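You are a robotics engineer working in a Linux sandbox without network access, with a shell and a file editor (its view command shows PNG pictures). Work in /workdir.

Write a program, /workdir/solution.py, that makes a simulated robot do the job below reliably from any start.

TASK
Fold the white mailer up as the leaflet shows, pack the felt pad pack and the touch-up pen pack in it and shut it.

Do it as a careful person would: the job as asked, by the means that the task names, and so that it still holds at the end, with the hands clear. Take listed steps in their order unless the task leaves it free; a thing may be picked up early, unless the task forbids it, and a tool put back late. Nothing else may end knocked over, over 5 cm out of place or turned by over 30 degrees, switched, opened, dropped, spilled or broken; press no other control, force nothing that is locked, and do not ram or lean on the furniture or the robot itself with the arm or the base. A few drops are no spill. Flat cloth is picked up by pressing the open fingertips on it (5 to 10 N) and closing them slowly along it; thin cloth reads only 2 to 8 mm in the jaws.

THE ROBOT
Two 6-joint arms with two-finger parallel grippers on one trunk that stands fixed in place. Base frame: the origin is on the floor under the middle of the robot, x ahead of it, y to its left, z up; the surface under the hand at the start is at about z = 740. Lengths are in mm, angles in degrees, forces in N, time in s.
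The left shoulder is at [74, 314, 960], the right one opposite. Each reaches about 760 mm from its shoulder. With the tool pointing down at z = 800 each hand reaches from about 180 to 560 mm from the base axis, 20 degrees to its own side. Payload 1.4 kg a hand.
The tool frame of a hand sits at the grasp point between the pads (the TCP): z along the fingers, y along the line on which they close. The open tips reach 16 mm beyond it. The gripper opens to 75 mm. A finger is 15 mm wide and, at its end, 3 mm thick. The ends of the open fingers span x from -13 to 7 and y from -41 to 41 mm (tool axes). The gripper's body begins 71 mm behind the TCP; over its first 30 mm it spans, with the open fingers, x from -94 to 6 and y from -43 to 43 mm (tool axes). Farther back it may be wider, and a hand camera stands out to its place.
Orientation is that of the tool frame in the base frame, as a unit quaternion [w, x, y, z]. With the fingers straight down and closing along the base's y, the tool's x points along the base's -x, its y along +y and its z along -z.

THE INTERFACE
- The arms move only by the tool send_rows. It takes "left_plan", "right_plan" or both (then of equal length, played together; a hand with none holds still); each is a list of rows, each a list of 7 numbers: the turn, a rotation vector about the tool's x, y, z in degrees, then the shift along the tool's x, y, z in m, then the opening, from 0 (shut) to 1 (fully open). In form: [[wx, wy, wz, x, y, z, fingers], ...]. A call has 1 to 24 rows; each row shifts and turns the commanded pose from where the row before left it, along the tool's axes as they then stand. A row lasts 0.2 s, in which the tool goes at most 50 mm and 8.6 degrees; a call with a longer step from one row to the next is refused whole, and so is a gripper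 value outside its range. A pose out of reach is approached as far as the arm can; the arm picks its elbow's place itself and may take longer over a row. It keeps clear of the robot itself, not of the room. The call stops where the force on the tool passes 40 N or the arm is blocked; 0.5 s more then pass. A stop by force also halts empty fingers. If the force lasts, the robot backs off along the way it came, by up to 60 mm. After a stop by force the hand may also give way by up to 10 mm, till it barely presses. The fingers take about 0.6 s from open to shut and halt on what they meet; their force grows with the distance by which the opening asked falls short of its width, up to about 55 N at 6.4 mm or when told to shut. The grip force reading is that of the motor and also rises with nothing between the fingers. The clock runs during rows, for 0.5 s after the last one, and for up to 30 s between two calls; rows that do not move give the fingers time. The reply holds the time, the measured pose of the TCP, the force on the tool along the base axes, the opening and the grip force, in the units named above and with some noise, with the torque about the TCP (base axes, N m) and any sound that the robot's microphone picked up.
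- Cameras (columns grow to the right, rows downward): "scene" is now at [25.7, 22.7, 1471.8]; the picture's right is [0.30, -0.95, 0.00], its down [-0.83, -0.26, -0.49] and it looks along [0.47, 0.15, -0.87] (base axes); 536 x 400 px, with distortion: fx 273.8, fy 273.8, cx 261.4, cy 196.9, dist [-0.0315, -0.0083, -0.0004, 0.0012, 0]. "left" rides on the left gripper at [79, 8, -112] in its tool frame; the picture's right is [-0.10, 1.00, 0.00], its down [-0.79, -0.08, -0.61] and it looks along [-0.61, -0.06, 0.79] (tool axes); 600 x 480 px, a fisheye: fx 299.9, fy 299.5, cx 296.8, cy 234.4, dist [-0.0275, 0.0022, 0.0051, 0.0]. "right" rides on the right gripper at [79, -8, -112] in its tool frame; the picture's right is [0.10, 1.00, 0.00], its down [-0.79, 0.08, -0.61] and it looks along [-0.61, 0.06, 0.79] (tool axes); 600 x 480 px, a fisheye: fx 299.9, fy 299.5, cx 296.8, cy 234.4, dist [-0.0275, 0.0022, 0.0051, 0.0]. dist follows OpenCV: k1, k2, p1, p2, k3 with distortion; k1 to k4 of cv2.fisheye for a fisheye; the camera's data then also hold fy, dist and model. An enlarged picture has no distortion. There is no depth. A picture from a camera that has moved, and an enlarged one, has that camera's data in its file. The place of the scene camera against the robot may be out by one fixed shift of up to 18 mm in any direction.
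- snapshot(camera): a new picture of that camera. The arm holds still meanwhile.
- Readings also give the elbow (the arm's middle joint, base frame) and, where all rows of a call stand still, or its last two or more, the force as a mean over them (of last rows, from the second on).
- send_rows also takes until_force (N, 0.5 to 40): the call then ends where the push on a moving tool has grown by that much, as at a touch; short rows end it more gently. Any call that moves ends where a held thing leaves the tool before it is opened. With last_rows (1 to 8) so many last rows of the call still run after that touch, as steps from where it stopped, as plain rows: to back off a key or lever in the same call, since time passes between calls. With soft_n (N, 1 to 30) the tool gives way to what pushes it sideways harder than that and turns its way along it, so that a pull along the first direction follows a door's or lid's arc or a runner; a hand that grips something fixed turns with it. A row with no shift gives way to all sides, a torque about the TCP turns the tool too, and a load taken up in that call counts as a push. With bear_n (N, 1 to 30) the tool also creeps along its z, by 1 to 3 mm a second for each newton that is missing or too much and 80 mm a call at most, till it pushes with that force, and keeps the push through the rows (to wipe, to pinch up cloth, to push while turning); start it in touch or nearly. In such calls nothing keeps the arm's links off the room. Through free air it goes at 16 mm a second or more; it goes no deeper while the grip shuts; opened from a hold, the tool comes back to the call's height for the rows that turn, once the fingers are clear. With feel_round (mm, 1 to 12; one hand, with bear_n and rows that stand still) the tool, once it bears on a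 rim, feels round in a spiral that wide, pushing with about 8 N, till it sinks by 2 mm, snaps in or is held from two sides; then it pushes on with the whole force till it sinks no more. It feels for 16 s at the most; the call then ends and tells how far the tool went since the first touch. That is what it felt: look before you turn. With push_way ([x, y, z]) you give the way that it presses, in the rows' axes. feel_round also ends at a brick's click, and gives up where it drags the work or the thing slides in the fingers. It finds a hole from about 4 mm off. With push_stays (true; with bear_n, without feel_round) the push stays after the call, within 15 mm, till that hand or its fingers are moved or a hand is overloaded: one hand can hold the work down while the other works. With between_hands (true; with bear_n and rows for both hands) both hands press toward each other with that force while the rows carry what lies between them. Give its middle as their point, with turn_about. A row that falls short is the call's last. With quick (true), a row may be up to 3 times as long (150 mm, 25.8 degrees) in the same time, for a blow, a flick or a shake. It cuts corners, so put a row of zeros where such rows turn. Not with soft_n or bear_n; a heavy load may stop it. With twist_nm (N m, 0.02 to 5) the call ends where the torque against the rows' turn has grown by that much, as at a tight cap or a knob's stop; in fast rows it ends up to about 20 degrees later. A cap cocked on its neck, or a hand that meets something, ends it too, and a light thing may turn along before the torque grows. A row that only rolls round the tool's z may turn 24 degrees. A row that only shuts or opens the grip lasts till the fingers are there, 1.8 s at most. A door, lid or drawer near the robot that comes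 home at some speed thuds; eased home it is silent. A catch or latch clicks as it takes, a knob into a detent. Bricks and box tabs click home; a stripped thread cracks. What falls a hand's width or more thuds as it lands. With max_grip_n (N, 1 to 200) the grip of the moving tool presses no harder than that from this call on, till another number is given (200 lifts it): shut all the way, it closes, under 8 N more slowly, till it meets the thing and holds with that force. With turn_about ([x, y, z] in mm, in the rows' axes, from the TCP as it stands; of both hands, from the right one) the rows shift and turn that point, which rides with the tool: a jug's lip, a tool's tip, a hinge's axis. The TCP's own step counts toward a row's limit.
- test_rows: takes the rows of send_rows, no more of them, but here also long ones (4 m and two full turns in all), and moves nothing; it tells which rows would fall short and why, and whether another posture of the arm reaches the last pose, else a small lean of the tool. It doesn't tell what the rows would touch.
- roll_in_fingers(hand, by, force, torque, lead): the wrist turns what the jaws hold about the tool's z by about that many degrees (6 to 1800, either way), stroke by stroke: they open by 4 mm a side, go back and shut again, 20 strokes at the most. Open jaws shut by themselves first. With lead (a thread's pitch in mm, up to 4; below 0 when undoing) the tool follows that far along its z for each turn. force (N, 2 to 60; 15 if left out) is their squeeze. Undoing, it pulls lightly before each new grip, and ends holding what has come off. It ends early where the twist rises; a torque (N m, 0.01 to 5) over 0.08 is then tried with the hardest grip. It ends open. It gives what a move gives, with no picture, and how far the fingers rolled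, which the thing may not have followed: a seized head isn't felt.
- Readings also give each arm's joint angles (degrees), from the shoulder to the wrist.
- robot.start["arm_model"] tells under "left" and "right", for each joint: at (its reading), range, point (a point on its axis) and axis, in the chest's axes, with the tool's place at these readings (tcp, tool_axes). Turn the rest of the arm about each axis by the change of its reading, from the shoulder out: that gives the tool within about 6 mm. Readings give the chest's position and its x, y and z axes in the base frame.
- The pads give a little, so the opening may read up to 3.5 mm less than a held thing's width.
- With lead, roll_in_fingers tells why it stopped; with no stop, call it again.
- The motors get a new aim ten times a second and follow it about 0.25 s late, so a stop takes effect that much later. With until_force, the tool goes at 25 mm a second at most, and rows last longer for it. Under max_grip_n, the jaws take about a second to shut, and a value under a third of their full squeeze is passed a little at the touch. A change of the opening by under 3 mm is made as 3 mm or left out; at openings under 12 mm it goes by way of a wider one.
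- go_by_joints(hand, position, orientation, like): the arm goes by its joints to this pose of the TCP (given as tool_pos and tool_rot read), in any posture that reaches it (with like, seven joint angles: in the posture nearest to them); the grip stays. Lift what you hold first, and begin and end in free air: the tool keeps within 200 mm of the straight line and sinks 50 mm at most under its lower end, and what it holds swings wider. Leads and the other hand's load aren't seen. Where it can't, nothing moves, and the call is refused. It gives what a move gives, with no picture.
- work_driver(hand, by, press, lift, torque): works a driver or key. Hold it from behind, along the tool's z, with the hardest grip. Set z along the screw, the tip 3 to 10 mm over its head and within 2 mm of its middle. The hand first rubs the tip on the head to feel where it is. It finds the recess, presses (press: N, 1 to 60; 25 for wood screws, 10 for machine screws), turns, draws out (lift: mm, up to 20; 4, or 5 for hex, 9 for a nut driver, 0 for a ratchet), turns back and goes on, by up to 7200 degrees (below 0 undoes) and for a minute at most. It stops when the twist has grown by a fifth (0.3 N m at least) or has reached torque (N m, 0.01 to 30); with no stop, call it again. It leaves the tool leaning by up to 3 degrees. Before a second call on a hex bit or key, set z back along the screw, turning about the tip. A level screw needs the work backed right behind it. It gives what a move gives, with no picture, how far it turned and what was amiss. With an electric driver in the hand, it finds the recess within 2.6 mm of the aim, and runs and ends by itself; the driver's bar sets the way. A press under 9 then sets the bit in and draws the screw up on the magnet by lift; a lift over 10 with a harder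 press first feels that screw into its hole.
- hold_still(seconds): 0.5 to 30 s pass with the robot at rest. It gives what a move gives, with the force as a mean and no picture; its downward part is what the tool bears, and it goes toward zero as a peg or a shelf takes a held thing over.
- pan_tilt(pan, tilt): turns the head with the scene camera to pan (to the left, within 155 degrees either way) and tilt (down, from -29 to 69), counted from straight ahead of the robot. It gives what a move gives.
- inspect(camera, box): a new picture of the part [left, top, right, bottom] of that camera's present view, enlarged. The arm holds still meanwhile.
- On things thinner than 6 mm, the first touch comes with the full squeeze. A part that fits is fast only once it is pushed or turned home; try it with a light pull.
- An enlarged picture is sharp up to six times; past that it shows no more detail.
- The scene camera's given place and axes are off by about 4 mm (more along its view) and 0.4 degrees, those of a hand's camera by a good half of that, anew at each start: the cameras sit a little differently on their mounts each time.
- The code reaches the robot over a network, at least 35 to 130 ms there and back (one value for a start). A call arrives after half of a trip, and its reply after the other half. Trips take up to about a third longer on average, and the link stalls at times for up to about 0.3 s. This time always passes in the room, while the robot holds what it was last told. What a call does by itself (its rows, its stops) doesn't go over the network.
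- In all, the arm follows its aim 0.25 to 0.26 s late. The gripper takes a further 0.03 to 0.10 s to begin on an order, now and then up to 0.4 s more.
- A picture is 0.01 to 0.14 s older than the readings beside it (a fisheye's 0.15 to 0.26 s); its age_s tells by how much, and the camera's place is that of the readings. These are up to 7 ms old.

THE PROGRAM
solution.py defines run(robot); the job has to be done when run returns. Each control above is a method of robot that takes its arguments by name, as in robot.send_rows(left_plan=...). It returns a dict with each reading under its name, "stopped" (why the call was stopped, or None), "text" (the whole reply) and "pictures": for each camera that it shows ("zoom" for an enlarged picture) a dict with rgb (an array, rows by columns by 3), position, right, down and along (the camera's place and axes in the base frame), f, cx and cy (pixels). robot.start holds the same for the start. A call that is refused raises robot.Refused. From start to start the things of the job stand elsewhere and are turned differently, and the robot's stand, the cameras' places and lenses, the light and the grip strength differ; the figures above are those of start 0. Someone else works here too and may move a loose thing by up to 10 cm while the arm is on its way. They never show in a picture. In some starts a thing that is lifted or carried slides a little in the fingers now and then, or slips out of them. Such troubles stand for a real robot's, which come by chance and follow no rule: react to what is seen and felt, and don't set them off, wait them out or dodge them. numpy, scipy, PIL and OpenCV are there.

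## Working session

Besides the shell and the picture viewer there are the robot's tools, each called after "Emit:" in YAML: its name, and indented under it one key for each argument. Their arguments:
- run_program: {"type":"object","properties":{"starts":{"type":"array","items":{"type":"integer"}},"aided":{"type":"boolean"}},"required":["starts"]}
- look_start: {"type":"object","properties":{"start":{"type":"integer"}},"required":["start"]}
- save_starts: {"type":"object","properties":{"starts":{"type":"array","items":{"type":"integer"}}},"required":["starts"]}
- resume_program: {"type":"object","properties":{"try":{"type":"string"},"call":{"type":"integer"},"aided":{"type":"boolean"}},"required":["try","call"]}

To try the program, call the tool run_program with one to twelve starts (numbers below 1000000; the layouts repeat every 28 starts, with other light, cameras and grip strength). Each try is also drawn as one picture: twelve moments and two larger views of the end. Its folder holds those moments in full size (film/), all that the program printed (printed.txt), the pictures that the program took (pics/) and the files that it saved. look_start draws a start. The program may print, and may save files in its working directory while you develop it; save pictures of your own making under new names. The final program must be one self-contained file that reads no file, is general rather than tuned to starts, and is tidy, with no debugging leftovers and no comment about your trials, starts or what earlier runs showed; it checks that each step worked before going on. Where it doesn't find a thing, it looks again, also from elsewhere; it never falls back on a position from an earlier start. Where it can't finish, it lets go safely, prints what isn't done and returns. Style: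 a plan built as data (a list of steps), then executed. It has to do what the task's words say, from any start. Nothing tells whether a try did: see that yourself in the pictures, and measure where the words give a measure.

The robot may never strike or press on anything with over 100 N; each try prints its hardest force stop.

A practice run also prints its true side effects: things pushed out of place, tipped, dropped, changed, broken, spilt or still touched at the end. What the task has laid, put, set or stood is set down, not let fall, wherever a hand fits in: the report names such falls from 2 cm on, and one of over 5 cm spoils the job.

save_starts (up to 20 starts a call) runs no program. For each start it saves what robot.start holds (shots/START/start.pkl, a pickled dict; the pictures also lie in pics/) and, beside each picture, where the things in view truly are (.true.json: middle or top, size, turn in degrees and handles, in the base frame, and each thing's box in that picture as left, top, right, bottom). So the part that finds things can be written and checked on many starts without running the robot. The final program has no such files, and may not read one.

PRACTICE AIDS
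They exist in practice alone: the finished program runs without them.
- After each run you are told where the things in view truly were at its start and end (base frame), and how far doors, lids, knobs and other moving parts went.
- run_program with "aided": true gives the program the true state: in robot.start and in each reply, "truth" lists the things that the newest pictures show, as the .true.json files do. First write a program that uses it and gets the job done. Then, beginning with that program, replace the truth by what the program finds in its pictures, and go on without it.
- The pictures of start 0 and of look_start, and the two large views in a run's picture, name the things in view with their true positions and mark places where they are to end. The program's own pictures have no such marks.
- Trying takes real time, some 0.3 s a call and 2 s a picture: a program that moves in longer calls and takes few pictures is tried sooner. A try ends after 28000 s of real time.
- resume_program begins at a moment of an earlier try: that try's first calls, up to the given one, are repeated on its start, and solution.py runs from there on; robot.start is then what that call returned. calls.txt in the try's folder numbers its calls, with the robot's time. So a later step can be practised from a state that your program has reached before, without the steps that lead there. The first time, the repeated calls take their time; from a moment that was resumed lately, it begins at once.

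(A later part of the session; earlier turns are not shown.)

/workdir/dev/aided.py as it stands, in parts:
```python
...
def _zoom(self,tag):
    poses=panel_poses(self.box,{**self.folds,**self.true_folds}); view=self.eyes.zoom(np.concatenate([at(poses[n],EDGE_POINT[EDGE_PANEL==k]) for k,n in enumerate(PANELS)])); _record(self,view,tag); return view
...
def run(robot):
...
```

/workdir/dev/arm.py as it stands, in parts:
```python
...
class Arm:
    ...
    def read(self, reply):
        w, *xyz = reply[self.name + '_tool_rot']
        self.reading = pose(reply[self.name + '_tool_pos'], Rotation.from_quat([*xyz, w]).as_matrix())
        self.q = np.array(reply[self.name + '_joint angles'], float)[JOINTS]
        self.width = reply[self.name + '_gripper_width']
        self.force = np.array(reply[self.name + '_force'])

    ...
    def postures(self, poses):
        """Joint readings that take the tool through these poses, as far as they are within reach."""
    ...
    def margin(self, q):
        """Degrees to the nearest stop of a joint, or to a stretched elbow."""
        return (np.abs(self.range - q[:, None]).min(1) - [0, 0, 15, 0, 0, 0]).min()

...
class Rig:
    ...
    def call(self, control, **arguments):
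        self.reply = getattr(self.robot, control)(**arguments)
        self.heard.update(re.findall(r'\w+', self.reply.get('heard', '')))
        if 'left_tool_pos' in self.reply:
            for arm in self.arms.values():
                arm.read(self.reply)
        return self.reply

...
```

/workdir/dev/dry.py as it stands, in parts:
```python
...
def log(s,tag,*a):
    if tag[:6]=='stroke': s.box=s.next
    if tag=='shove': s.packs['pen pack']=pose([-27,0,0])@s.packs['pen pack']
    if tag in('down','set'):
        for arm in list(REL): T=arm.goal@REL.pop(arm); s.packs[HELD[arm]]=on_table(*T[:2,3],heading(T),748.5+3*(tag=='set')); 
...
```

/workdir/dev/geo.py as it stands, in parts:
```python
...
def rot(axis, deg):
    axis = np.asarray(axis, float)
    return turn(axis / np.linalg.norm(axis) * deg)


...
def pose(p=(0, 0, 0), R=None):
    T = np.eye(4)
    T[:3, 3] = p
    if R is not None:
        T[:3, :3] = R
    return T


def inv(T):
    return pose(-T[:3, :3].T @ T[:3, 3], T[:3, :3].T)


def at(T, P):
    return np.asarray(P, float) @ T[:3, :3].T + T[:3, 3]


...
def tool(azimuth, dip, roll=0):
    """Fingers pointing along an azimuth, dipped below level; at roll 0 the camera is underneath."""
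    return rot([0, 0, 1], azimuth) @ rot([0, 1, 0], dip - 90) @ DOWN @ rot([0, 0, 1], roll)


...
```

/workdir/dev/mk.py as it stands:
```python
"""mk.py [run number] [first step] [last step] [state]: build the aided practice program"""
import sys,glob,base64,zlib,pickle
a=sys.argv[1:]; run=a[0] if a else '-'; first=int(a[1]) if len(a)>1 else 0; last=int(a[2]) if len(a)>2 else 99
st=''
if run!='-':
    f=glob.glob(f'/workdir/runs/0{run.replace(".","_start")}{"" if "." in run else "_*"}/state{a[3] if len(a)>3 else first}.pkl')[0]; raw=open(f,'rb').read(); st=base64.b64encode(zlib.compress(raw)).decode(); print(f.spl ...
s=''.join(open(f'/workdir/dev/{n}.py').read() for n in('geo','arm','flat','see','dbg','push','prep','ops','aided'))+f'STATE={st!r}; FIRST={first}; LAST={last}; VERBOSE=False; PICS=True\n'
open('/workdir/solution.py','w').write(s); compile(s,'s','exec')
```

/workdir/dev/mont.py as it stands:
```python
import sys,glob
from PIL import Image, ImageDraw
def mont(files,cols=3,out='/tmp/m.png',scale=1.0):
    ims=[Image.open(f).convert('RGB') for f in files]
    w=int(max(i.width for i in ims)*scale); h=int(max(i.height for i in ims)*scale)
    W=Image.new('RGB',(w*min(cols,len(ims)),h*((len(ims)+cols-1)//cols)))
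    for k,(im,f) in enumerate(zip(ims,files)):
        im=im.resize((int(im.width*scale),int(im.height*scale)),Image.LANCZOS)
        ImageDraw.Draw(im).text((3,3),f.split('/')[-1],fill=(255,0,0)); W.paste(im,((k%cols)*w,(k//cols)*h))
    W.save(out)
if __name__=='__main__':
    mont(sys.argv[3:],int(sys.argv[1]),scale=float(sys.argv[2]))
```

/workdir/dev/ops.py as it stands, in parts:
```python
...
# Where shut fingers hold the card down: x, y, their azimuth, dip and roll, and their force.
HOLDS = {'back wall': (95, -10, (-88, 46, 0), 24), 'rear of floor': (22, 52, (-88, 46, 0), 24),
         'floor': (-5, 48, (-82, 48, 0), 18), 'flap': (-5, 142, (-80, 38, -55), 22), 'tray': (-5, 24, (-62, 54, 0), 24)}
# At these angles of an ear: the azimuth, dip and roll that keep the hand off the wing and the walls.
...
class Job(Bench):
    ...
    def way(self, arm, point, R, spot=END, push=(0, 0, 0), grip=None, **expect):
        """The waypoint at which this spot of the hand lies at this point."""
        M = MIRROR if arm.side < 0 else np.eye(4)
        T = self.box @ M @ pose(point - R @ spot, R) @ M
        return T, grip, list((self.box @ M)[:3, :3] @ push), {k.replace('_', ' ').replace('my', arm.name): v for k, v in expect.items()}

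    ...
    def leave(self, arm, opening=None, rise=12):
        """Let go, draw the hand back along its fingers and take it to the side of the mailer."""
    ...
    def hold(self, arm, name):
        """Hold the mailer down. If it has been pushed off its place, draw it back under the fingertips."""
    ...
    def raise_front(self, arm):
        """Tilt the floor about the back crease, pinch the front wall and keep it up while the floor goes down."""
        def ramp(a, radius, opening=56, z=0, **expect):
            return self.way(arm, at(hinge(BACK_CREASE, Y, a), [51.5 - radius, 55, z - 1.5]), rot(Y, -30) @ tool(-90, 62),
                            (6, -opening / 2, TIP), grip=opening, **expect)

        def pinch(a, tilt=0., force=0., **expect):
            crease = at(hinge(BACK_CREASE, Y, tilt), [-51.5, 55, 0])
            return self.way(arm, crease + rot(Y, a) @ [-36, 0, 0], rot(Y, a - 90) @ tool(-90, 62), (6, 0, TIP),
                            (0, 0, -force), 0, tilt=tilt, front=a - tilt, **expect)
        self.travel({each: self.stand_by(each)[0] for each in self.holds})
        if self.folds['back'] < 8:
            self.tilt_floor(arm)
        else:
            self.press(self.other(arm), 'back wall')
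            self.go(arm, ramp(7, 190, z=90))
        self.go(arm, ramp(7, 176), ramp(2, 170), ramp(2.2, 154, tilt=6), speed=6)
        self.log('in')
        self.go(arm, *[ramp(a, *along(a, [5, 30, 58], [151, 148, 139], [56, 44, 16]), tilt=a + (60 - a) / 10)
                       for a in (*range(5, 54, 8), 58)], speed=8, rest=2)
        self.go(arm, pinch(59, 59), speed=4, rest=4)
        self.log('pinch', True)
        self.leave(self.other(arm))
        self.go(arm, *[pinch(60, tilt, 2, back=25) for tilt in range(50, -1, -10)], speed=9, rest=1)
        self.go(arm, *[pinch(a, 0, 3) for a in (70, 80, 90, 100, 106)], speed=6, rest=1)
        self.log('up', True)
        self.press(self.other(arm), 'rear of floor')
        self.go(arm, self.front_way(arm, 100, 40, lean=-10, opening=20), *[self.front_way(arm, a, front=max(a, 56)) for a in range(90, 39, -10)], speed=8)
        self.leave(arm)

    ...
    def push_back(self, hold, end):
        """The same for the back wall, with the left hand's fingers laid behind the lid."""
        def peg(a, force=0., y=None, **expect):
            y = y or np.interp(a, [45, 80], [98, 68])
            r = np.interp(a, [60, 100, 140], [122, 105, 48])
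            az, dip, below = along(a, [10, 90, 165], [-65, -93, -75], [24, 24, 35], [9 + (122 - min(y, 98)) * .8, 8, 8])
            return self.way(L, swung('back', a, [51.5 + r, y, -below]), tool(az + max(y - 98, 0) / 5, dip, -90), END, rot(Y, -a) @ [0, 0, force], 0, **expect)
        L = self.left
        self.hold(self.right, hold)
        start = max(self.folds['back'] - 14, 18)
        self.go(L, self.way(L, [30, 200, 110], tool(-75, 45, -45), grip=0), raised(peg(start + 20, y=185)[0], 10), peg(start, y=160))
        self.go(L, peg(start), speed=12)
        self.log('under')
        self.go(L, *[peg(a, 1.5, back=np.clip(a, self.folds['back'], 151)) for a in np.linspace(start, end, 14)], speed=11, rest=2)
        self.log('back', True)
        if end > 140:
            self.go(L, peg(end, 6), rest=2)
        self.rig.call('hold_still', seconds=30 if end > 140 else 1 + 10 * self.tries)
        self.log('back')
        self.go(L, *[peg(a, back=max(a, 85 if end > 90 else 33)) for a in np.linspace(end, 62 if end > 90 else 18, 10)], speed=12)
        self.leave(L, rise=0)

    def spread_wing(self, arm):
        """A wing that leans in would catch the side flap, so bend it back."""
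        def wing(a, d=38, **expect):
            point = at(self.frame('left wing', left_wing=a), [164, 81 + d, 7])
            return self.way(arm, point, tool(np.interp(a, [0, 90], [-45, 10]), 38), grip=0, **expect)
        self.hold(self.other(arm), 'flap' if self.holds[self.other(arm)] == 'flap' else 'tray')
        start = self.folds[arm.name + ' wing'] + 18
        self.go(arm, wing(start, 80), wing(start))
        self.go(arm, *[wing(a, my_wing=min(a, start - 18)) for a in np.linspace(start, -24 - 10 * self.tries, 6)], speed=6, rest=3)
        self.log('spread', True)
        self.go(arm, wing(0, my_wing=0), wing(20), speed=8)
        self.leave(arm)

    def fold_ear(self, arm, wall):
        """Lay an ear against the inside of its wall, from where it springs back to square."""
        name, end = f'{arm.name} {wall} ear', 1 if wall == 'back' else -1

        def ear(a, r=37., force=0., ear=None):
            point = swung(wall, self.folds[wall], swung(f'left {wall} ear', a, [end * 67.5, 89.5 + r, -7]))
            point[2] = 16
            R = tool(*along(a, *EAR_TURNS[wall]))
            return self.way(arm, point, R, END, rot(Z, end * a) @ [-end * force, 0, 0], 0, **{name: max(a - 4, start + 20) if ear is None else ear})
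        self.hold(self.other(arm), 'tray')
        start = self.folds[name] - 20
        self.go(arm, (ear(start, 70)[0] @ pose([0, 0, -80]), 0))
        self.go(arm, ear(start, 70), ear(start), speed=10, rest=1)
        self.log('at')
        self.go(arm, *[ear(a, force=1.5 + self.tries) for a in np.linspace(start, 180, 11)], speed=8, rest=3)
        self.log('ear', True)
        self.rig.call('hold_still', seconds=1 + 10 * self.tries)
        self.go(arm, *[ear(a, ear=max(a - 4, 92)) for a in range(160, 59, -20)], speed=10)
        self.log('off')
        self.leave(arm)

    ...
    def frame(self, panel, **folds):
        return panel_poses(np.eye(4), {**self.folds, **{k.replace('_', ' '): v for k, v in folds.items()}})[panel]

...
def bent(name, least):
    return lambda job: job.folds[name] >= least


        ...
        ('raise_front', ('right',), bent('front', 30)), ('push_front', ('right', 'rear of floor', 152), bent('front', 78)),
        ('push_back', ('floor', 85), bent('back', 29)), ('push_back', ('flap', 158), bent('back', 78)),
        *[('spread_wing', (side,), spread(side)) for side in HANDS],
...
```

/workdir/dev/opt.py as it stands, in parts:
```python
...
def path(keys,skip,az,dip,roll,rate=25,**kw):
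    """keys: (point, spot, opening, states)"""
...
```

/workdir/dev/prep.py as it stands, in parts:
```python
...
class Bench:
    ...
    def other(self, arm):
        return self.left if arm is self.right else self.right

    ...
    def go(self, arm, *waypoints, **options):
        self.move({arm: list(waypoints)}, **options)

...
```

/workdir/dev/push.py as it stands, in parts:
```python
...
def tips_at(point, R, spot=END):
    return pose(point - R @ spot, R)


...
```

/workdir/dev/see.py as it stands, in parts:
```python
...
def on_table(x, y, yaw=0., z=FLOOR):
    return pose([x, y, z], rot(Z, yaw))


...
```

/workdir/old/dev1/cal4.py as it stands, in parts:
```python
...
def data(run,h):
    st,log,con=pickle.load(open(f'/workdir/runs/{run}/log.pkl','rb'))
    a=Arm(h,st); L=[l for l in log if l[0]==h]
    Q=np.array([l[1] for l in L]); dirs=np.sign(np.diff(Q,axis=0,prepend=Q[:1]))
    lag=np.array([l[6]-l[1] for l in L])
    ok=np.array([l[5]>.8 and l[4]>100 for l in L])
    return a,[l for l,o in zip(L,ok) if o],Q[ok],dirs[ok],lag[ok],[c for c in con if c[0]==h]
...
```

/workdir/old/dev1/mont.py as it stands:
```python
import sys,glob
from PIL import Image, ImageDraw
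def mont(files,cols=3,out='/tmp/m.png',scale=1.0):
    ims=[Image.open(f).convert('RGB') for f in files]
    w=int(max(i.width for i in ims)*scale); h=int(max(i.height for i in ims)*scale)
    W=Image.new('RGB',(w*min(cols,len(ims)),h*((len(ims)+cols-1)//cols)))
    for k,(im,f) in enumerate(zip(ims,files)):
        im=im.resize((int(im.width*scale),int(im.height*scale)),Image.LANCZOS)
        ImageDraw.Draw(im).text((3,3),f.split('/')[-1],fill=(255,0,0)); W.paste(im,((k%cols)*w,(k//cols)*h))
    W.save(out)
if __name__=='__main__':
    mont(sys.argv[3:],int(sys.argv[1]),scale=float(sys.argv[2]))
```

Emit:
resume_program:
  try: "071_start10"
  call: 287
  aided: true

```text
start 10: the program ran to its end; ended at 487 s after 17 calls; force stops 0; side effects: ck box right side is still touched; picture: runs/073_start10/film.png
truly, at the start (base frame, mm): white mailer middle [428.0, 120.0, 741.0], turned 158.0 degrees; felt pad pack middle [365.0, -318.0, 748.0], turned -48.0 degrees; white mailer inside top [426.0, 116.0, 743.0], turned 158.0 degrees; touch-up pen pack middle [378.0, 398.0, 748.0], turned 151.0 degrees; white mailer tuck flap middle [339.0, -97.0, 741.0], turned to -0.0 degrees (shut 90.0, open 0.0); white mailer lid middle [367.0, -27.0, 741.0], turned to -0.0 degrees (shut 90.0, open 0.0); white mailer right lid wing middle [272.0, 12.0, 741.0], turned to 0.0 degrees (shut 90.0, open 0.0); white mailer left lid wing middle [462.0, -67.0, 741.0], turned to 0.0 degrees (shut 90.0, open 0.0); white mailer right front ear middle [354.0, 236.0, 741.0], turned to -0.0 degrees (shut 90.0, open 0.0); white mailer back wall middle [397.0, 46.0, 741.0], turned to -0.0 degrees (shut 90.0, open 0.0); white mailer right outer wall middle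 [315.0, 167.0, 741.0], turned to -0.0 degrees (shut 90.0, open 0.0); white mailer right wall top middle [285.0, 179.0, 741.0], turned to -0.0 degrees (shut 90.0, open 0.0); white mailer right inner wall middle [256.0, 191.0, 741.0], turned to -0.0 degrees (shut 90.0, open 0.0); white mailer right back ear middle [294.0, 90.0, 741.0], turned to 0.0 degrees (shut 90.0, open 0.0); white mailer front wall middle [458.0, 194.0, 741.0], turned to 0.0 degrees (shut 90.0, open 0.0); white mailer left back ear middle [502.0, 4.0, 741.0], turned to 0.0 degrees (shut 90.0, open 0.0)
truly, at the end (base frame, mm): white mailer middle [459.0, 78.0, 742.0], turned -90.0 degrees; felt pad pack middle [365.0, -318.0, 748.0], turned -48.0 degrees; white mailer inside top [463.0, 78.0, 743.0], turned -90.0 degrees; touch-up pen pack middle [427.0, 481.0, 748.0], turned 151.0 degrees; white mailer right wall top middle [461.0, -77.0, 742.0], turned to 1.1 degrees (shut 90.0, open 0.0); white mailer right inner wall middle [461.0, -108.0, 742.0], turned to -0.0 degrees (shut 90.0, open 0.0); white mailer right outer wall middle [460.0, -44.0, 741.0], turned to -0.0 degrees (shut 90.0, open 0.0); white mailer right front ear middle [403.0, -34.0, 769.0], turned to -11.0 degrees (shut 90.0, open 0.0); white mailer right back ear middle [527.0, -33.0, 765.0], turned to -11.5 degrees (shut 90.0, open 0.0); white mailer right lid wing middle [556.0, -24.0, 840.0], turned to 0.1 degrees (shut 90.0, open 0.0); white mailer front wall middle [406.0, 78.0, 770.0], turned to 86.4 degrees (shut 90.0, open 0.0); white mailer left inner wall middle [458.0, 264.0, 742.0], turned to -0.0 degrees (shut 90.0, open 0.0); white mailer back wall middle [523.0, 78.0, 768.0], turned to 65.9 degrees (shut 90.0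, open 0.0); white mailer left front ear middle [401.0, 190.0, 769.0], turned to -11.0 degrees (shut 90.0, open 0.0); white mailer left wall top middle [458.0, 233.0, 742.0], turned to -0.0 degrees (shut 90.0, open 0.0); white mailer left outer wall middle [459.0, 201.0, 742.0], turned to 0.0 degrees (shut 90.0, open 0.0)
truly, parts that move: white mailer tuck flap turns from 90 (shut) to 0 (open) degrees: -0 at the start, -0 to 0.6 on the way, 0.6 at the end; white mailer lid turns from 90 (shut) to 0 (open) degrees: -0 at the start, -0 to 6.8 on the way, 0.1 at the end; white mailer right lid wing turns from 90 (shut) to 0 (open) degrees: 0 at the start, 0 to 0.1 on the way, 0.1 at the end; white mailer left lid wing turns from 90 (shut) to 0 (open) degrees: 0 at the start, 0 to 20.8 on the way, 10.6 at the end; white mailer right front ear turns from 90 (shut) to 0 (open) degrees: -0 at the start, -24 to -0 on the way, -11 at the end; white mailer back wall turns from 90 (shut) to 0 (open) degrees: -0 at the start, -0 to 146.7 on the way, 65.9 at the end; white mailer right outer wall turns from 90 (shut) to 0 (open) degrees: -0 at the start, -0 to 1.1 on the way, -0 at the end; white mailer right wall top turns from 90 (shut) to 0 (open) degrees: -0 at the start, -0 to 1.1 on the way, 1.1 at the end
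again 10 spread_wing ('left',)
TROUBLE 10 spread_wing not done
end call 304 front=86 back=66 lfe=-11 lbe=-12 lw=11 rfe=-11 rbe=-12
```

```bash
cd /workdir; grep -v "^  look\|held:\| at:\| off:\| ear:\|touch:" runs/073_start10/log.txt | cut -c1-150
```

```text
== 10 spread_wing ('left',) call 287 try 0
  290 spread: lbe=-12 lw=13 rbe=-12 rfe=-11 @459,78,742 y0 t0 | l[ 66 118 113]w0
== 10 spread_wing ('left',) call 295 try 1
  298 spread: lw=11 @459,78,741 | l[ 94 116 106]w0
TROUBLE not done
  304 end: back=66 front=86 lfe=-11 @459,78,742 | l[-58 230 129]w0
```

```bash
cd /workdir/dev; python - <<'EOF'
s=open('ops.py').read()
a=s.index("    def spread_wing(self"); b=s.index("    def fold_ear(")
s=s[:a]+'''    def spread_wing(self, arm):
        """A wing that leans in would catch the side flap, so pinch it and twist it back."""
        def wing(a, opening=0):
            point = at(self.frame('left wing', left_wing=a), [160, 106, 0])
            return self.way(arm, point, rot(Z, a) @ tool(-90, 50), grip=opening, my_wing=a)
        self.hold(self.other(arm), 'flap' if self.holds[self.other(arm)] == 'flap' else 'tray')
        start = self.folds[arm.name + ' wing']
        self.go(arm, (wing(start)[0] @ pose([0, 0, -90]), 44))
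        self.go(arm, wing(start, 44), wing(start), speed=12, rest=2, max_grip_n=30)
        self.go(arm, *[wing(a) for a in np.linspace(start, -17 - 6 * self.tries, 5)], speed=5, rest=5)
        self.log('spread', True)
        self.go(arm, wing(0), speed=5)
        self.leave(arm, 44)

'''+s[b:]
s=s.replace("""        self.log('pinch', True)
        self.leave(self.other(arm))
        self.go(arm, *[pinch(60, tilt, 2, back=25) for tilt in range(50, -1, -10)], speed=9, rest=1)
""","""        self.log('pinch', True)
        self.go(arm, *[pinch(a, a) for a in (70, 80, 90)], speed=8, rest=10)
        self.log('V', True)
        self.go(arm, *[pinch(max(a, 60), a) for a in (75, 60, 48)], speed=9)
        self.leave(self.other(arm))
        self.go(arm, *[pinch(60, tilt, 2, back=41) for tilt in range(40, -1, -10)], speed=9, rest=1)
""")
s=s.replace("'back wall': (95, -10,","'back wall': (103, -10,")
s=s.replace("('push_back', ('floor', 85), bent('back', 29)), ","")
s=s.replace("""         'floor': (-5, 48, (-82, 48, 0), 18), 'flap'""","""         'flap'""")
s=s.replace("np.interp(a, [45, 80], [98, 68])","np.interp(a, [60, 90], [98, 68])")
s=s.replace("back=max(a, 85 if end > 90 else 33)) for a in np.linspace(end, 62 if end > 90 else 18, 10)]","back=max(a, 85)) for a in np.linspace(end, 62, 10)]")
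open('ops.py','w').write(s)
EOF
python dry.py 6 10 l:7 b:1| cut -c1-150; python mk.py 71 9 99 10
```

```text
6 raise_front ('right',) row 20
   o132 rows 124-146: Rfinger+/front:6@144 
   o134 rows 147-152: Rfinger+/front:6@147 
   o136 rows 153-174: Lbody/floor:4@164 Lbody/front:5@164 Rfinger+/front:5@154 
   o138 rows 175-187: Rfinger+/front:5@181 
   o139 rows 188-193: Rfinger+/front:6@188 
   o139 rows 194-203: Rfinger+/front:6@194 
   o139 rows 204-213: Rfinger+/front:6@204 
   o140 rows 214-224: Rfinger+/front:6@216 
   o141 rows 225-234: Rfinger+/front:6@227 
   o143 rows 235-247: Rfinger+/front:6@235 
   o143 rows 248-257: Rfinger+/front:6@248 
7 push_front ('right', 'rear of floor', 152) row 290
8 push_back ('flap', 158) row 365
   o173 rows 438-470: Lfinger-/left wing:-6@443 Ltip+/back:-3@468 Lfinger+/left back ear:6@468 
   o176 rows 471-473: Ltip+/back:-3@471 Lfinger+/left wing:4@471 Lfinger+/left back ear:6@471 
   o179 rows 474-494: Lfinger+/left wing:2@483 
9 spread_wing ('left',) row 512
   o190 rows 521-532: Ltip+/left wing:-4@530 
   o191 rows 533-542: Ltip+/left wing:-4@533 
   o193 rows 543-545: Ltip+/left wing:-4@545 
   o194 rows 546-548: Ltip+/left wing:-4@546 
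10 spread_wing ('right',) row 558
   o187 rows 596-605: Lcarriage-/front:5@599 
   o189 rows 606-613: Lcarriage-/front:5@606 
   o190 rows 614-625: Rtip-/right wing:-4@623 Lcarriage-/front:5@614 
   o191 rows 626-635: Rtip-/right wing:-4@626 Lcarriage-/front:5@626 
   o193 rows 636-638: Rtip-/right wing:-4@638 Lcarriage-/front:5@636 
   o194 rows 639-641: Rtip-/right wing:-4@639 Lcarriage-/front:5@639 
   o194 rows 642-643: Lcarriage-/front:5@642 
   o194 rows 644-651: Lcarriage-/front:5@644 
071_start10 call 287
```

```bash
cd /workdir/dev; sed -i 's/for a in (70, 80, 90)\], speed=8, rest=10/for a in (70, 80, 88)], speed=8, rest=10/' ops.py; python mk.py 71 9 99 10
```

```text
071_start10 call 287
```

Emit:
resume_program:
  try: "071_start10"
  call: 287
  aided: true

```text
start 10: the program ran to its end; ended at 470 s after 3 calls; force stops 0; side effects: ck box left dust is still touched; ck box right side is still touched; picture: runs/074_start10/film.png
truly, at the start (base frame, mm): white mailer middle [428.0, 120.0, 741.0], turned 158.0 degrees; felt pad pack middle [365.0, -318.0, 748.0], turned -48.0 degrees; white mailer inside top [426.0, 116.0, 743.0], turned 158.0 degrees; touch-up pen pack middle [378.0, 398.0, 748.0], turned 151.0 degrees; white mailer tuck flap middle [339.0, -97.0, 741.0], turned to -0.0 degrees (shut 90.0, open 0.0); white mailer lid middle [367.0, -27.0, 741.0], turned to -0.0 degrees (shut 90.0, open 0.0); white mailer right lid wing middle [272.0, 12.0, 741.0], turned to 0.0 degrees (shut 90.0, open 0.0); white mailer left lid wing middle [462.0, -67.0, 741.0], turned to 0.0 degrees (shut 90.0, open 0.0); white mailer right front ear middle [354.0, 236.0, 741.0], turned to -0.0 degrees (shut 90.0, open 0.0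); white mailer back wall middle [397.0, 46.0, 741.0], turned to -0.0 degrees (shut 90.0, open 0.0); white mailer right outer wall middle [315.0, 167.0, 741.0], turned to -0.0 degrees (shut 90.0, open 0.0); white mailer right wall top middle [285.0, 179.0, 741.0], turned to -0.0 degrees (shut 90.0, open 0.0); white mailer right inner wall middle [256.0, 191.0, 741.0], turned to -0.0 degrees (shut 90.0, open 0.0); white mailer right back ear middle [294.0, 90.0, 741.0], turned to 0.0 degrees (shut 90.0, open 0.0); white mailer front wall middle [458.0, 194.0, 741.0], turned to 0.0 degrees (shut 90.0, open 0.0); white mailer left back ear middle [502.0, 4.0, 741.0], turned to 0.0 degrees (shut 90.0, open 0.0)
truly, at the end (base frame, mm): white mailer middle [460.0, 78.0, 742.0], turned -90.0 degrees; felt pad pack middle [365.0, -318.0, 748.0], turned -48.0 degrees; white mailer inside top [464.0, 78.0, 743.0], turned -90.0 degrees; touch-up pen pack middle [427.0, 481.0, 748.0], turned 151.0 degrees; white mailer right wall top middle [461.0, -77.0, 742.0], turned to 1.1 degrees (shut 90.0, open 0.0); white mailer left lid wing middle [509.0, 181.0, 850.0], turned to 13.4 degrees (shut 90.0, open 0.0); white mailer right inner wall middle [461.0, -108.0, 742.0], turned to -0.0 degrees (shut 90.0, open 0.0); white mailer right outer wall middle [460.0, -44.0, 741.0], turned to 0.0 degrees (shut 90.0, open 0.0); white mailer right front ear middle [403.0, -34.0, 769.0], turned to -11.0 degrees (shut 90.0, open 0.0); white mailer right back ear middle [518.0, -34.0, 769.0], turned to -11.5 degrees (shut 90.0, open 0.0); white mailer left back ear middle [516.0, 190.0, 769.0], turned to -11.5 degrees (shut 90.0, open 0.0); white mailer lid middle [515.0, 78.0, 850.0],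 turned to 2.8 degrees (shut 90.0, open 0.0); white mailer right lid wing middle [515.0, -25.0, 850.0], turned to 0.1 degrees (shut 90.0, open 0.0); white mailer left outer wall middle [459.0, 201.0, 742.0], turned to 0.0 degrees (shut 90.0, open 0.0); white mailer tuck flap middle [515.0, 78.0, 925.0], turned to 0.6 degrees (shut 90.0, open 0.0); white mailer left wall top middle [459.0, 233.0, 742.0], turned to -0.0 degrees (shut 90.0, open 0.0)
truly, parts that move: white mailer tuck flap turns from 90 (shut) to 0 (open) degrees: -0 at the start, -0 to 0.6 on the way, 0.6 at the end; white mailer lid turns from 90 (shut) to 0 (open) degrees: -0 at the start, -0 to 2.8 on the way, 2.8 at the end; white mailer right lid wing turns from 90 (shut) to 0 (open) degrees: 0 at the start, 0 to 0.1 on the way, 0.1 at the end; white mailer left lid wing turns from 90 (shut) to 0 (open) degrees: 0 at the start, 0 to 14.2 on the way, 13.4 at the end; white mailer right front ear turns from 90 (shut) to 0 (open) degrees: -0 at the start, -11 to -0 on the way, -11 at the end; white mailer back wall turns from 90 (shut) to 0 (open) degrees: -0 at the start, -0 to 87.3 on the way, 87.3 at the end; white mailer right outer wall turns from 90 (shut) to 0 (open) degrees: -0 at the start, -0 to -0 on the way, 0 at the end; white mailer right wall top turns from 90 (shut) to 0 (open) degrees: -0 at the start, -0 to 1.1 on the way, 1.1 at the end
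TROUBLE 9 spread_wing the left arm does not reach [516. 197. 862.] (joints [   3.   61.   42.   87.   49. -105.])
end call 290 front=86 back=87 lfe=-11 lbe=-5 lw=14 rfe=-11 rbe=-12
```

```bash
cd /workdir; grep -v "^  look\|held:\| at:\| off:\| ear:\|touch:" runs/074_start10/log.txt | cut -c1-150
```

```text
== 9 spread_wing ('left',) call 287 try 0
TROUBLE the left arm does not reach [516. 197. 862.] (joints [   3.   61.   42.   87.   49. -105.])
  290 end: lbe=-12 lw=13 lid=3 rbe=-12 rfe=-11 @460,78,742 y0 t0 | l[ 49 105 109]w2
```

```bash
cd /workdir/dev; cat > /tmp/o2.py <<'EOF'
import sys; sys.path.insert(0,'/workdir/dev')
from opt import *
for B in (on_table(455,95,-5),on_table(440,20),on_table(420,-90)):
  for dip in (15,25,35,50,70):
    o=[]
    for az in (-75,-100,-108,-116):
        T=B@tips_at(np.array([58,106,110.]),tool(az,dip)); q=next(L.postures([T]),None); o.append('-' if q is None else '%.0f'%L.margin(q))
    print(dip,o,end=' | ')
  print()
EOF
python /tmp/o2.py
```

```text
15 ['13', '-', '-', '-'] | 25 ['23', '-', '-', '-'] | 35 ['34', '-', '-', '-'] | 50 ['38', '3', '-', '-'] | 70 ['27', '13', '9', '4'] | 
15 ['21', '-', '-', '-'] | 25 ['29', '13', '-', '-'] | 35 ['39', '21', '2', '-'] | 50 ['53', '24', '13', '-'] | 70 ['35', '22', '17', '13'] | 
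15 ['34', '14', '13', '-'] | 25 ['40', '24', '23', '-'] | 35 ['48', '34', '26', '4'] | 50 ['60', '35', '24', '10'] | 70 ['33', '20', '15', '10'] | 
```

```bash
cd /workdir/dev; sed -i 's/\[160, 106, 0\])/[176, 117, 0])/; s/rot(Z, a) @ tool(-90, 50)/rot(Z, a) @ tool(-90, 66)/' ops.py; python dry.py 9 9 455 95 -5 l:7 | cut -c1-150; python mk.py 71 9 99 10
```

```text
TROUBLE the left arm does not reach [631. 202. 782.] (joints [-6. 94. 11. 45. 26. 27.]) ['ops171', 'prep47', 'prep42']
071_start10 call 287
```

Emit:
resume_program:
  try: "071_start10"
  call: 287
  aided: true

```text
start 10: the program ran to its end; ended at 1017 s after 303 calls; force stops 0; side effects: none; picture: runs/075_start10/film.png
truly, at the start (base frame, mm): white mailer middle [428.0, 120.0, 741.0], turned 158.0 degrees; felt pad pack middle [365.0, -318.0, 748.0], turned -48.0 degrees; white mailer inside top [426.0, 116.0, 743.0], turned 158.0 degrees; touch-up pen pack middle [378.0, 398.0, 748.0], turned 151.0 degrees; white mailer tuck flap middle [339.0, -97.0, 741.0], turned to -0.0 degrees (shut 90.0, open 0.0); white mailer lid middle [367.0, -27.0, 741.0], turned to -0.0 degrees (shut 90.0, open 0.0); white mailer right lid wing middle [272.0, 12.0, 741.0], turned to 0.0 degrees (shut 90.0, open 0.0); white mailer left lid wing middle [462.0, -67.0, 741.0], turned to 0.0 degrees (shut 90.0, open 0.0); white mailer right front ear middle [354.0, 236.0, 741.0], turned to -0.0 degrees (shut 90.0, open 0.0); white mailer back wall middle [397.0, 46.0, 741.0], turned to -0.0 degrees (shut 90.0, open 0.0); white mailer right outer wall middle [315.0, 167.0, 741.0], turned to -0.0 degrees (shut 90.0, open 0.0); white mailer right wall top middle [285.0, 179.0, 741.0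], turned to -0.0 degrees (shut 90.0, open 0.0); white mailer right inner wall middle [256.0, 191.0, 741.0], turned to -0.0 degrees (shut 90.0, open 0.0); white mailer right back ear middle [294.0, 90.0, 741.0], turned to 0.0 degrees (shut 90.0, open 0.0); white mailer front wall middle [458.0, 194.0, 741.0], turned to 0.0 degrees (shut 90.0, open 0.0); white mailer left back ear middle [502.0, 4.0, 741.0], turned to 0.0 degrees (shut 90.0, open 0.0)
truly, at the end (base frame, mm): white mailer middle [400.0, 90.0, 741.0], turned -70.0 degrees; felt pad pack middle [436.0, 69.0, 751.0], turned 110.0 degrees; white mailer inside top [404.0, 92.0, 743.0], turned -70.0 degrees; touch-up pen pack middle [365.0, 98.0, 751.0], turned 116.0 degrees; white mailer left wall top middle [370.0, 175.0, 800.0], turned to 80.6 degrees (shut 90.0, open 0.0); white mailer left lid wing middle [371.0, 164.0, 815.0], turned to 97.1 degrees (shut 90.0, open 0.0); white mailer left outer wall middle [368.0, 178.0, 771.0], turned to 89.6 degrees (shut 90.0, open 0.0); white mailer left inner wall middle [371.0, 172.0, 772.0], turned to 98.6 degrees (shut 90.0, open 0.0); white mailer left front ear middle [342.0, 165.0, 769.0], turned to 89.5 degrees (shut 90.0, open 0.0); white mailer right wall top middle [431.0, 5.0, 800.0], turned to 80.8 degrees (shut 90.0, open 0.0); white mailer right lid wing middle [425.0, 15.0, 815.0], turned to 96.7 degrees (shut 90.0, open 0.0); white mailer right front ear middle [403.0, -4.0, 769.0], turned to 89.5 degrees (shut 90.0, open 0.0); white mailer right outer wall middle [432.0, 2.0, 771.0], turned to 89.6 degrees (shut 90.0, open 0.0); white mailer right inner wall middle [429.0, 9.0, 772.0], turned to 98.4 degrees (shut 90.0, open 0.0); white mailer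 lid middle [411.0, 94.0, 831.0], turned to 49.9 degrees (shut 90.0, open 0.0); white mailer tuck flap middle [354.0, 74.0, 849.0], turned to 69.4 degrees (shut 90.0, open 0.0)
truly, parts that move: white mailer tuck flap turns from 90 (shut) to 0 (open) degrees: -0 at the start, -0 to 159.3 on the way, 69.4 at the end; white mailer lid turns from 90 (shut) to 0 (open) degrees: -0 at the start, -4.1 to 82.2 on the way, 49.9 at the end; white mailer right lid wing turns from 90 (shut) to 0 (open) degrees: 0 at the start, 0 to 164.6 on the way, 96.7 at the end; white mailer left lid wing turns from 90 (shut) to 0 (open) degrees: 0 at the start, -16.1 to 165.8 on the way, 97.1 at the end; white mailer right front ear turns from 90 (shut) to 0 (open) degrees: -0 at the start, -11 to 172 on the way, 89.5 at the end; white mailer back wall turns from 90 (shut) to 0 (open) degrees: -0 at the start, -0 to 92.7 on the way, 91.2 at the end; white mailer right outer wall turns from 90 (shut) to 0 (open) degrees: -0 at the start, -0 to 90.6 on the way, 89.6 at the end; white mailer right wall top turns from 90 (shut) to 0 (open) degrees: -0 at the start, -0 to 98.5 on the way, 80.8 at the end
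again 27 shut_lid ('left',)
TROUBLE 27 shut_lid not done
end call 590 front=90 back=91 lid=50 tuck=69 lfe=90 lbe=89 lw=97 lo=90 lt=81 li=99 rfe=90 rbe=90 rw=97 ro=90 rt=81 ri=98
```

```bash
cd /workdir; grep -v "^  look\|held:\| at:\| off:\| ear:\|touch:" runs/075_start10/log.txt | cut -c1-150
```

```text
== 9 spread_wing ('left',) call 287 try 0
  291 spread: lbe=-12 lw=-16 lid=2 rbe=-12 rfe=-11 @460,78,742 y0 t0 | l[ 65 116 124]w2
== 11 fold_ear ('left', 'front') call 296 try 0
== 12 fold_ear ('left', 'back') call 312 try 0
== 13 fold_ear ('right', 'front') call 322 try 0
== 14 fold_ear ('right', 'back') call 338 try 0
== 15 push_front ('right', 'tray', 96) call 348 try 0
  351 front: front=90 | r[-33 -55  56]w40
  352 front:  | r[-33 -55  56]w40
== 16 push_back ('flap', 100) call 357 try 0
  365 under: @460,78,742 | l[139  99  85]w1
  367 back: back=93 lid=5 @454,79,742 y3 | l[ 43  70 103]w1
  368 back:  | l[ 42  70 103]w1
== 17 lift_flap ('right',) call 373 try 0
  384 lift: ri=14 ro=7 rt=14 | r[ -22 -162   43]w75
  385 lift: ro=2 rt=48 | r[ -23 -140   57]w75
== 18 roll_flap ('right',) call 387 try 0
  388 under: ri=3 ro=4 rt=26 | r[  -2 -182    8]w0
  390 up: ri=4 ro=86 rt=30 | r[ -3 -85  82]w0
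  391 open: ri=9 ro=91 rt=43 | r[ -2 -85  74]w46
  393 over: ri=11 rt=80 | r[ -3 -77  54]w50
  395 down: rbe=94 rfe=94 ri=54 ro=90 rt=98 | r[ -1 -80  26]w26
  396 pinch: rbe=91 rfe=91 ri=62 rt=97 | r[ -1 -82  26]w20
  397 rock: back=87 rbe=89 rfe=89 ri=95 ro=89 rt=76 | r[  1 -87  28]w15
  398 pull: rbe=90 rfe=90 ri=111 ro=90 rt=69 | r[  0 -87  30]w9
  399 push: ri=110 rt=70 | r[ -3 -89  25]w9
  400 push: ri=101 rt=79 | r[ -6 -92  20]w9
    401 {'heard': 'click'} None
  401 push: back=88 front=88 ri=100 rt=81 | r[ -7 -94  16]w9
== 19 lift_flap ('left',) call 407 try 0
  418 lift: li=12 lo=8 lt=12 | l[-21 163  43]w75
  419 lift: li=15 lo=2 lt=42 | l[-22 144  58]w75
== 20 roll_flap ('left',) call 421 try 0
  422 under: li=4 lo=3 lt=22 | l[ -2 184   6]w0
  424 up: li=6 lo=84 lt=26 | l[-2 88 82]w0
  425 open: li=10 lo=91 lt=37 | l[-1 89 73]w46
  427 over: li=13 lt=76 @455,79,741 | l[-2 80 55]w52
  429 down: back=89 lbe=93 lfe=93 li=53 lo=90 lt=98 | l[ 0 80 26]w27
  430 pinch: lbe=90 lfe=90 li=62 lo=89 | l[ 0 83 25]w20
  431 rock: lbe=89 lfe=89 li=92 lt=78 @454,79,741 | l[ 1 87 28]w15
  432 pull: lbe=90 lfe=90 li=111 lo=90 lt=69 | l[ 0 88 29]w9
    433 {'heard': 'click'} None
  433 push: front=89 li=100 lt=81 | l[-2 91 24]w9
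== 21 pack_in ('pen pack', 'left') call 439 try 0
  447 seen [ 0.4 -3.   0. ]: lbe=89 lfe=89 li=99 @455,79,741 | l[ -5 404  72]w75
  449 gripped:  | l[ -5 401   3]w26
  452 in:  | l[-1 17 32]w26
  454 set: @455,79,742 t1 | l[-1 19  9]w26
    457 {'the left forearm leant on something, up to 4 N': ''} None
  459 shove: @455,79,741 t0 | l[-7 18  7]w0
== 22 pack_in ('felt pad pack', 'right') call 463 try 0
  468 seen [ 0.7 -4.6 -1.5]:  | r[-116 -376   76]w75
  470 gripped:  | r[-116 -382    5]w44
  473 in:  | r[ 12 -51  34]w44
  475 set:  | r[ 15 -52  13]w44
== 23 fold_tuck ('right',) call 479 try 0
  482 hold: @455,79,742 | l[55 63 83]w2
  495 tuck: back=90 tuck=159 @455,80,744 t3 | r[ 43 -16 121]w0
== 24 fold_wing ('right',) call 497 try 0
  508 wing: rw=165 tuck=77 @458,81,743 y4 t1 | r[ 46 -44  96]w0
  509 back: rw=97 @458,81,742 | r[ 18 -93  97]w0
== 25 change_hold () call 512 try 0
  516 hold: front=90 @459,81,742 y3 t0 | r[-52 -51  39]w3
== 26 fold_wing ('left',) call 517 try 0
  528 wing: back=88 lw=166 lid=-4 @460,80,741 | l[49 46 98]w0
  529 back: back=89 lw=97 | l[20 95 99]w1
== 27 shut_lid ('left',) call 532 try 0
  534 wedge: back=90 lid=3 tuck=114 | l[ 32  26 143]w39
  537 lid 16 f=[-1.  0. -4.] lag=[-1.  -1.1  2.6]: back=91 lid=9 tuck=118 @459,80,741 | l[ 19  26 136]w36
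  538 lid 26 f=[-1.1  0.  -4. ] lag=[-4.3 -0.9  1.8]: lid=15 tuck=121 @458,80,741 | l[ 11  26 129]w35
    539 {} stopped in row 4 (left hand): the held thing left the tool; the commanded pose is now the measured one
  540 lid 36 f=[-1.8  0.  -4. ] lag=[ 2.2 -0.6  2.5]: lfe=90 lid=21 tuck=128 @448,78,741 y4 | l[ -5  25 119]w35
  541 lid 45 f=[-1.5  0.  -4. ] lag=[ 0.5 -0.6  1.2]: lid=27 tuck=132 @445,78,741 | l[-10  26 110]w35
  542 lid 53 f=[-1.4  0.  -4. ] lag=[-0.7 -0.6 -0.9]: lid=34 tuck=135 | l[-14  26 103]w35
  543 lid 60 f=[-1.5  0.  -4.3] lag=[ 2.2 -0.2 -0.7]: lid=44 tuck=133 | l[-20  25  95]w38
  544 lid 66 f=[-1.2  0.  -4.5] lag=[ 4.4 -0.3 -3.1]: lid=49 tuck=130 | l[-23  25  89]w42
  546 lid 71 f=[-0.5  0.  -5.4] lag=[ 4.3 -1.3 -2.4]: lid=53 tuck=128 | l[-22  26  82]w50
  547 open: lid=54 tuck=110 @441,78,741 y5 | l[-31  24  81]w64
  549 down: lid=78 tuck=100 | l[-38  25  65]w64
  550 press: lid=81 tuck=98 | l[-39  26  63]w64
  551 press:  | l[-40  27  61]w64
  552 press: lw=98 | l[-42  30  57]w64
  553 ease: lw=97 | l[-38  24  65]w65
  554 ease: lid=72 tuck=103 @437,79,741 y6 | l[-42  26  73]w64
== 27 shut_lid ('left',) call 561 try 1
  563 wedge: lid=48 tuck=84 @436,79,741 | l[ 27  28 142]w39
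  566 lid 16 f=[-1.  0. -4.] lag=[ 9.7 -5.4  6.8]:  | l[  9  30 132]w36
  567 lid 26 f=[ 0.5  0.  -4. ] lag=[ 4.3 -5.4  6.6]:  | l[  3  30 124]w36
  568 lid 36 f=[ 1.1  0.  -4. ] lag=[ 0.2 -4.7  4.2]: lid=53 | l[ -3  30 117]w36
  569 lid 45 f=[ 1.1  0.  -4. ] lag=[-0.  -4.6  4.3]: lid=60 @435,79,741 y7 | l[-10  29 107]w36
  570 lid 53 f=[ 1.1  0.  -4. ] lag=[-0.2 -4.3  3.5]: lid=65 | l[-14  29  99]w36
  571 lid 60 f=[ 1.1  0.  -4. ] lag=[ 0.1 -4.7  3. ]: lid=71 @434,80,741 | l[-18  30  91]w39
  572 lid 66 f=[ 1.1  0.  -4. ] lag=[ 1.1 -4.8  2.3]: lid=75 @433,80,741 y8 | l[-20  30  84]w42
  574 lid 71 f=[ 1.3  0.  -4. ] lag=[ 2.4 -5.   2.3]: lid=79 tuck=79 @431,80,741 y9 | l[-20  30  77]w49
  575 open: lid=78 tuck=78 @413,85,742 y17 | l[-37  28  78]w64
  577 down: lid=80 rw=98 tuck=75 @413,84,747 t7 | l[-48  28  71]w64
  578 press: lid=81 rw=99 tuck=73 t6 | l[-49  29  68]w64
  579 press: lid=82 rw=101 tuck=71 | l[-50  30  64]w64
  580 press: lw=98 rw=103 tuck=70 @413,84,746 t5 | l[-50  31  62]w64
  581 ease: lw=99 rw=104 tuck=69 | l[-45  26  70]w64
  582 ease: lw=97 lid=81 rw=97 @409,84,741 y19 t0 | l[-44  26  74]w64
TROUBLE not done
  590 end: lid=50 @400,90,741 y20 | r[ -84 -231  130]w24
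```

```bash
cd /workdir; cat > dev/pics.py <<'EOF'
"""pics.py run call [call..] [s:scale]: montage of recorded zooms"""
import sys,glob,pickle
from mont import mont
def load(run):
    d=glob.glob(f'/workdir/runs/0{run.replace(".","_start")}{"" if "." in run else "_*"}')[0]; D=pickle.load(open(d+'/data.pkl','rb')); F=sorted(glob.glob(d+'/pics/*_zoom.png'),key=lambda f:int(f.split('/')[-1].split('_')[0]))
    for e,f in zip(D[::-1],F[::-1]): e['file']=f
    return D
if __name__=='__main__':
    D=load(sys.argv[1]); a=[v for v in sys.argv[2:] if ':' not in v]; s=float(([v[2:] for v in sys.argv if v[:2]=='s:']+[.7])[0])
    if not a: print([(e['call'],e['tag'][:6]) for e in D])
    else: mont([min(D,key=lambda e:abs(e['call']-int(c)))['file'] for c in a],3,scale=s)
EOF
cd dev; python pics.py 75 462 478 496 531 546 560 s:0.85; python - <<'EOF'
from pics import *
import numpy as np
for e in load('75'):
    if e['call']>450 and e['packs']:
        B=np.linalg.inv(np.linalg.inv(e['gauge'])@e['box']); print(e['call'],e['tag'][:6],{k[:4]:((B@[*v[0],1])[:3].round().tolist(),round(v[1]+np.degrees(np.arctan2(B[1,0],B[0,0])))) for k,v in e['packs'].items()})
EOF
```

```text
454 set {'felt': ([-109.0, -393.0, 7.0], -51), 'touc': ([-2.0, 23.0, 15.0], 90)}
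459 shove {'felt': ([-109.0, -393.0, 7.0], -51), 'touc': ([-27.0, 20.0, 10.0], 94)}
463 look {'felt': ([-109.0, -393.0, 7.0], -51), 'touc': ([-27.0, 20.0, 10.0], 94)}
475 set {'felt': ([14.0, -37.0, 16.0], 91), 'touc': ([-27.0, 20.0, 10.0], 94)}
479 look {'felt': ([19.0, -35.0, 10.0], 91), 'touc': ([-27.0, 20.0, 10.0], 94)}
495 tuck {'felt': ([19.0, -36.0, 12.0], 91), 'touc': ([-27.0, 20.0, 14.0], 94)}
497 look {'felt': ([18.0, -36.0, 11.0], 91), 'touc': ([-27.0, 20.0, 12.0], 93)}
511 look {'felt': ([17.0, -36.0, 11.0], 91), 'touc': ([-28.0, 20.0, 11.0], 94)}
512 look {'felt': ([17.0, -36.0, 11.0], 91), 'touc': ([-28.0, 20.0, 11.0], 94)}
517 look {'felt': ([17.0, -36.0, 11.0], 91), 'touc': ([-28.0, 20.0, 11.0], 94)}
531 look {'felt': ([18.0, -36.0, 10.0], 91), 'touc': ([-28.0, 20.0, 10.0], 93)}
532 look {'felt': ([18.0, -36.0, 10.0], 91), 'touc': ([-28.0, 20.0, 10.0], 93)}
546 lid 71 {'felt': ([19.0, -36.0, 10.0], 91), 'touc': ([-26.0, 20.0, 11.0], 94)}
549 down {'felt': ([19.0, -37.0, 10.0], 91), 'touc': ([-26.0, 20.0, 10.0], 93)}
561 look {'felt': ([19.0, -37.0, 10.0], 91), 'touc': ([-26.0, 20.0, 10.0], 94)}
574 lid 71 {'felt': ([20.0, -38.0, 10.0], 90), 'touc': ([-27.0, 20.0, 10.0], 94)}
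577 down {'felt': ([20.0, -36.0, 19.0], 91), 'touc': ([-31.0, 20.0, 13.0], 97)}
589 look {'felt': ([26.0, -32.0, 10.0], 90), 'touc': ([-31.0, 19.0, 10.0], 96)}
590 end {'felt': ([26.0, -32.0, 10.0], 90), 'touc': ([-31.0, 19.0, 10.0], 96)}
```

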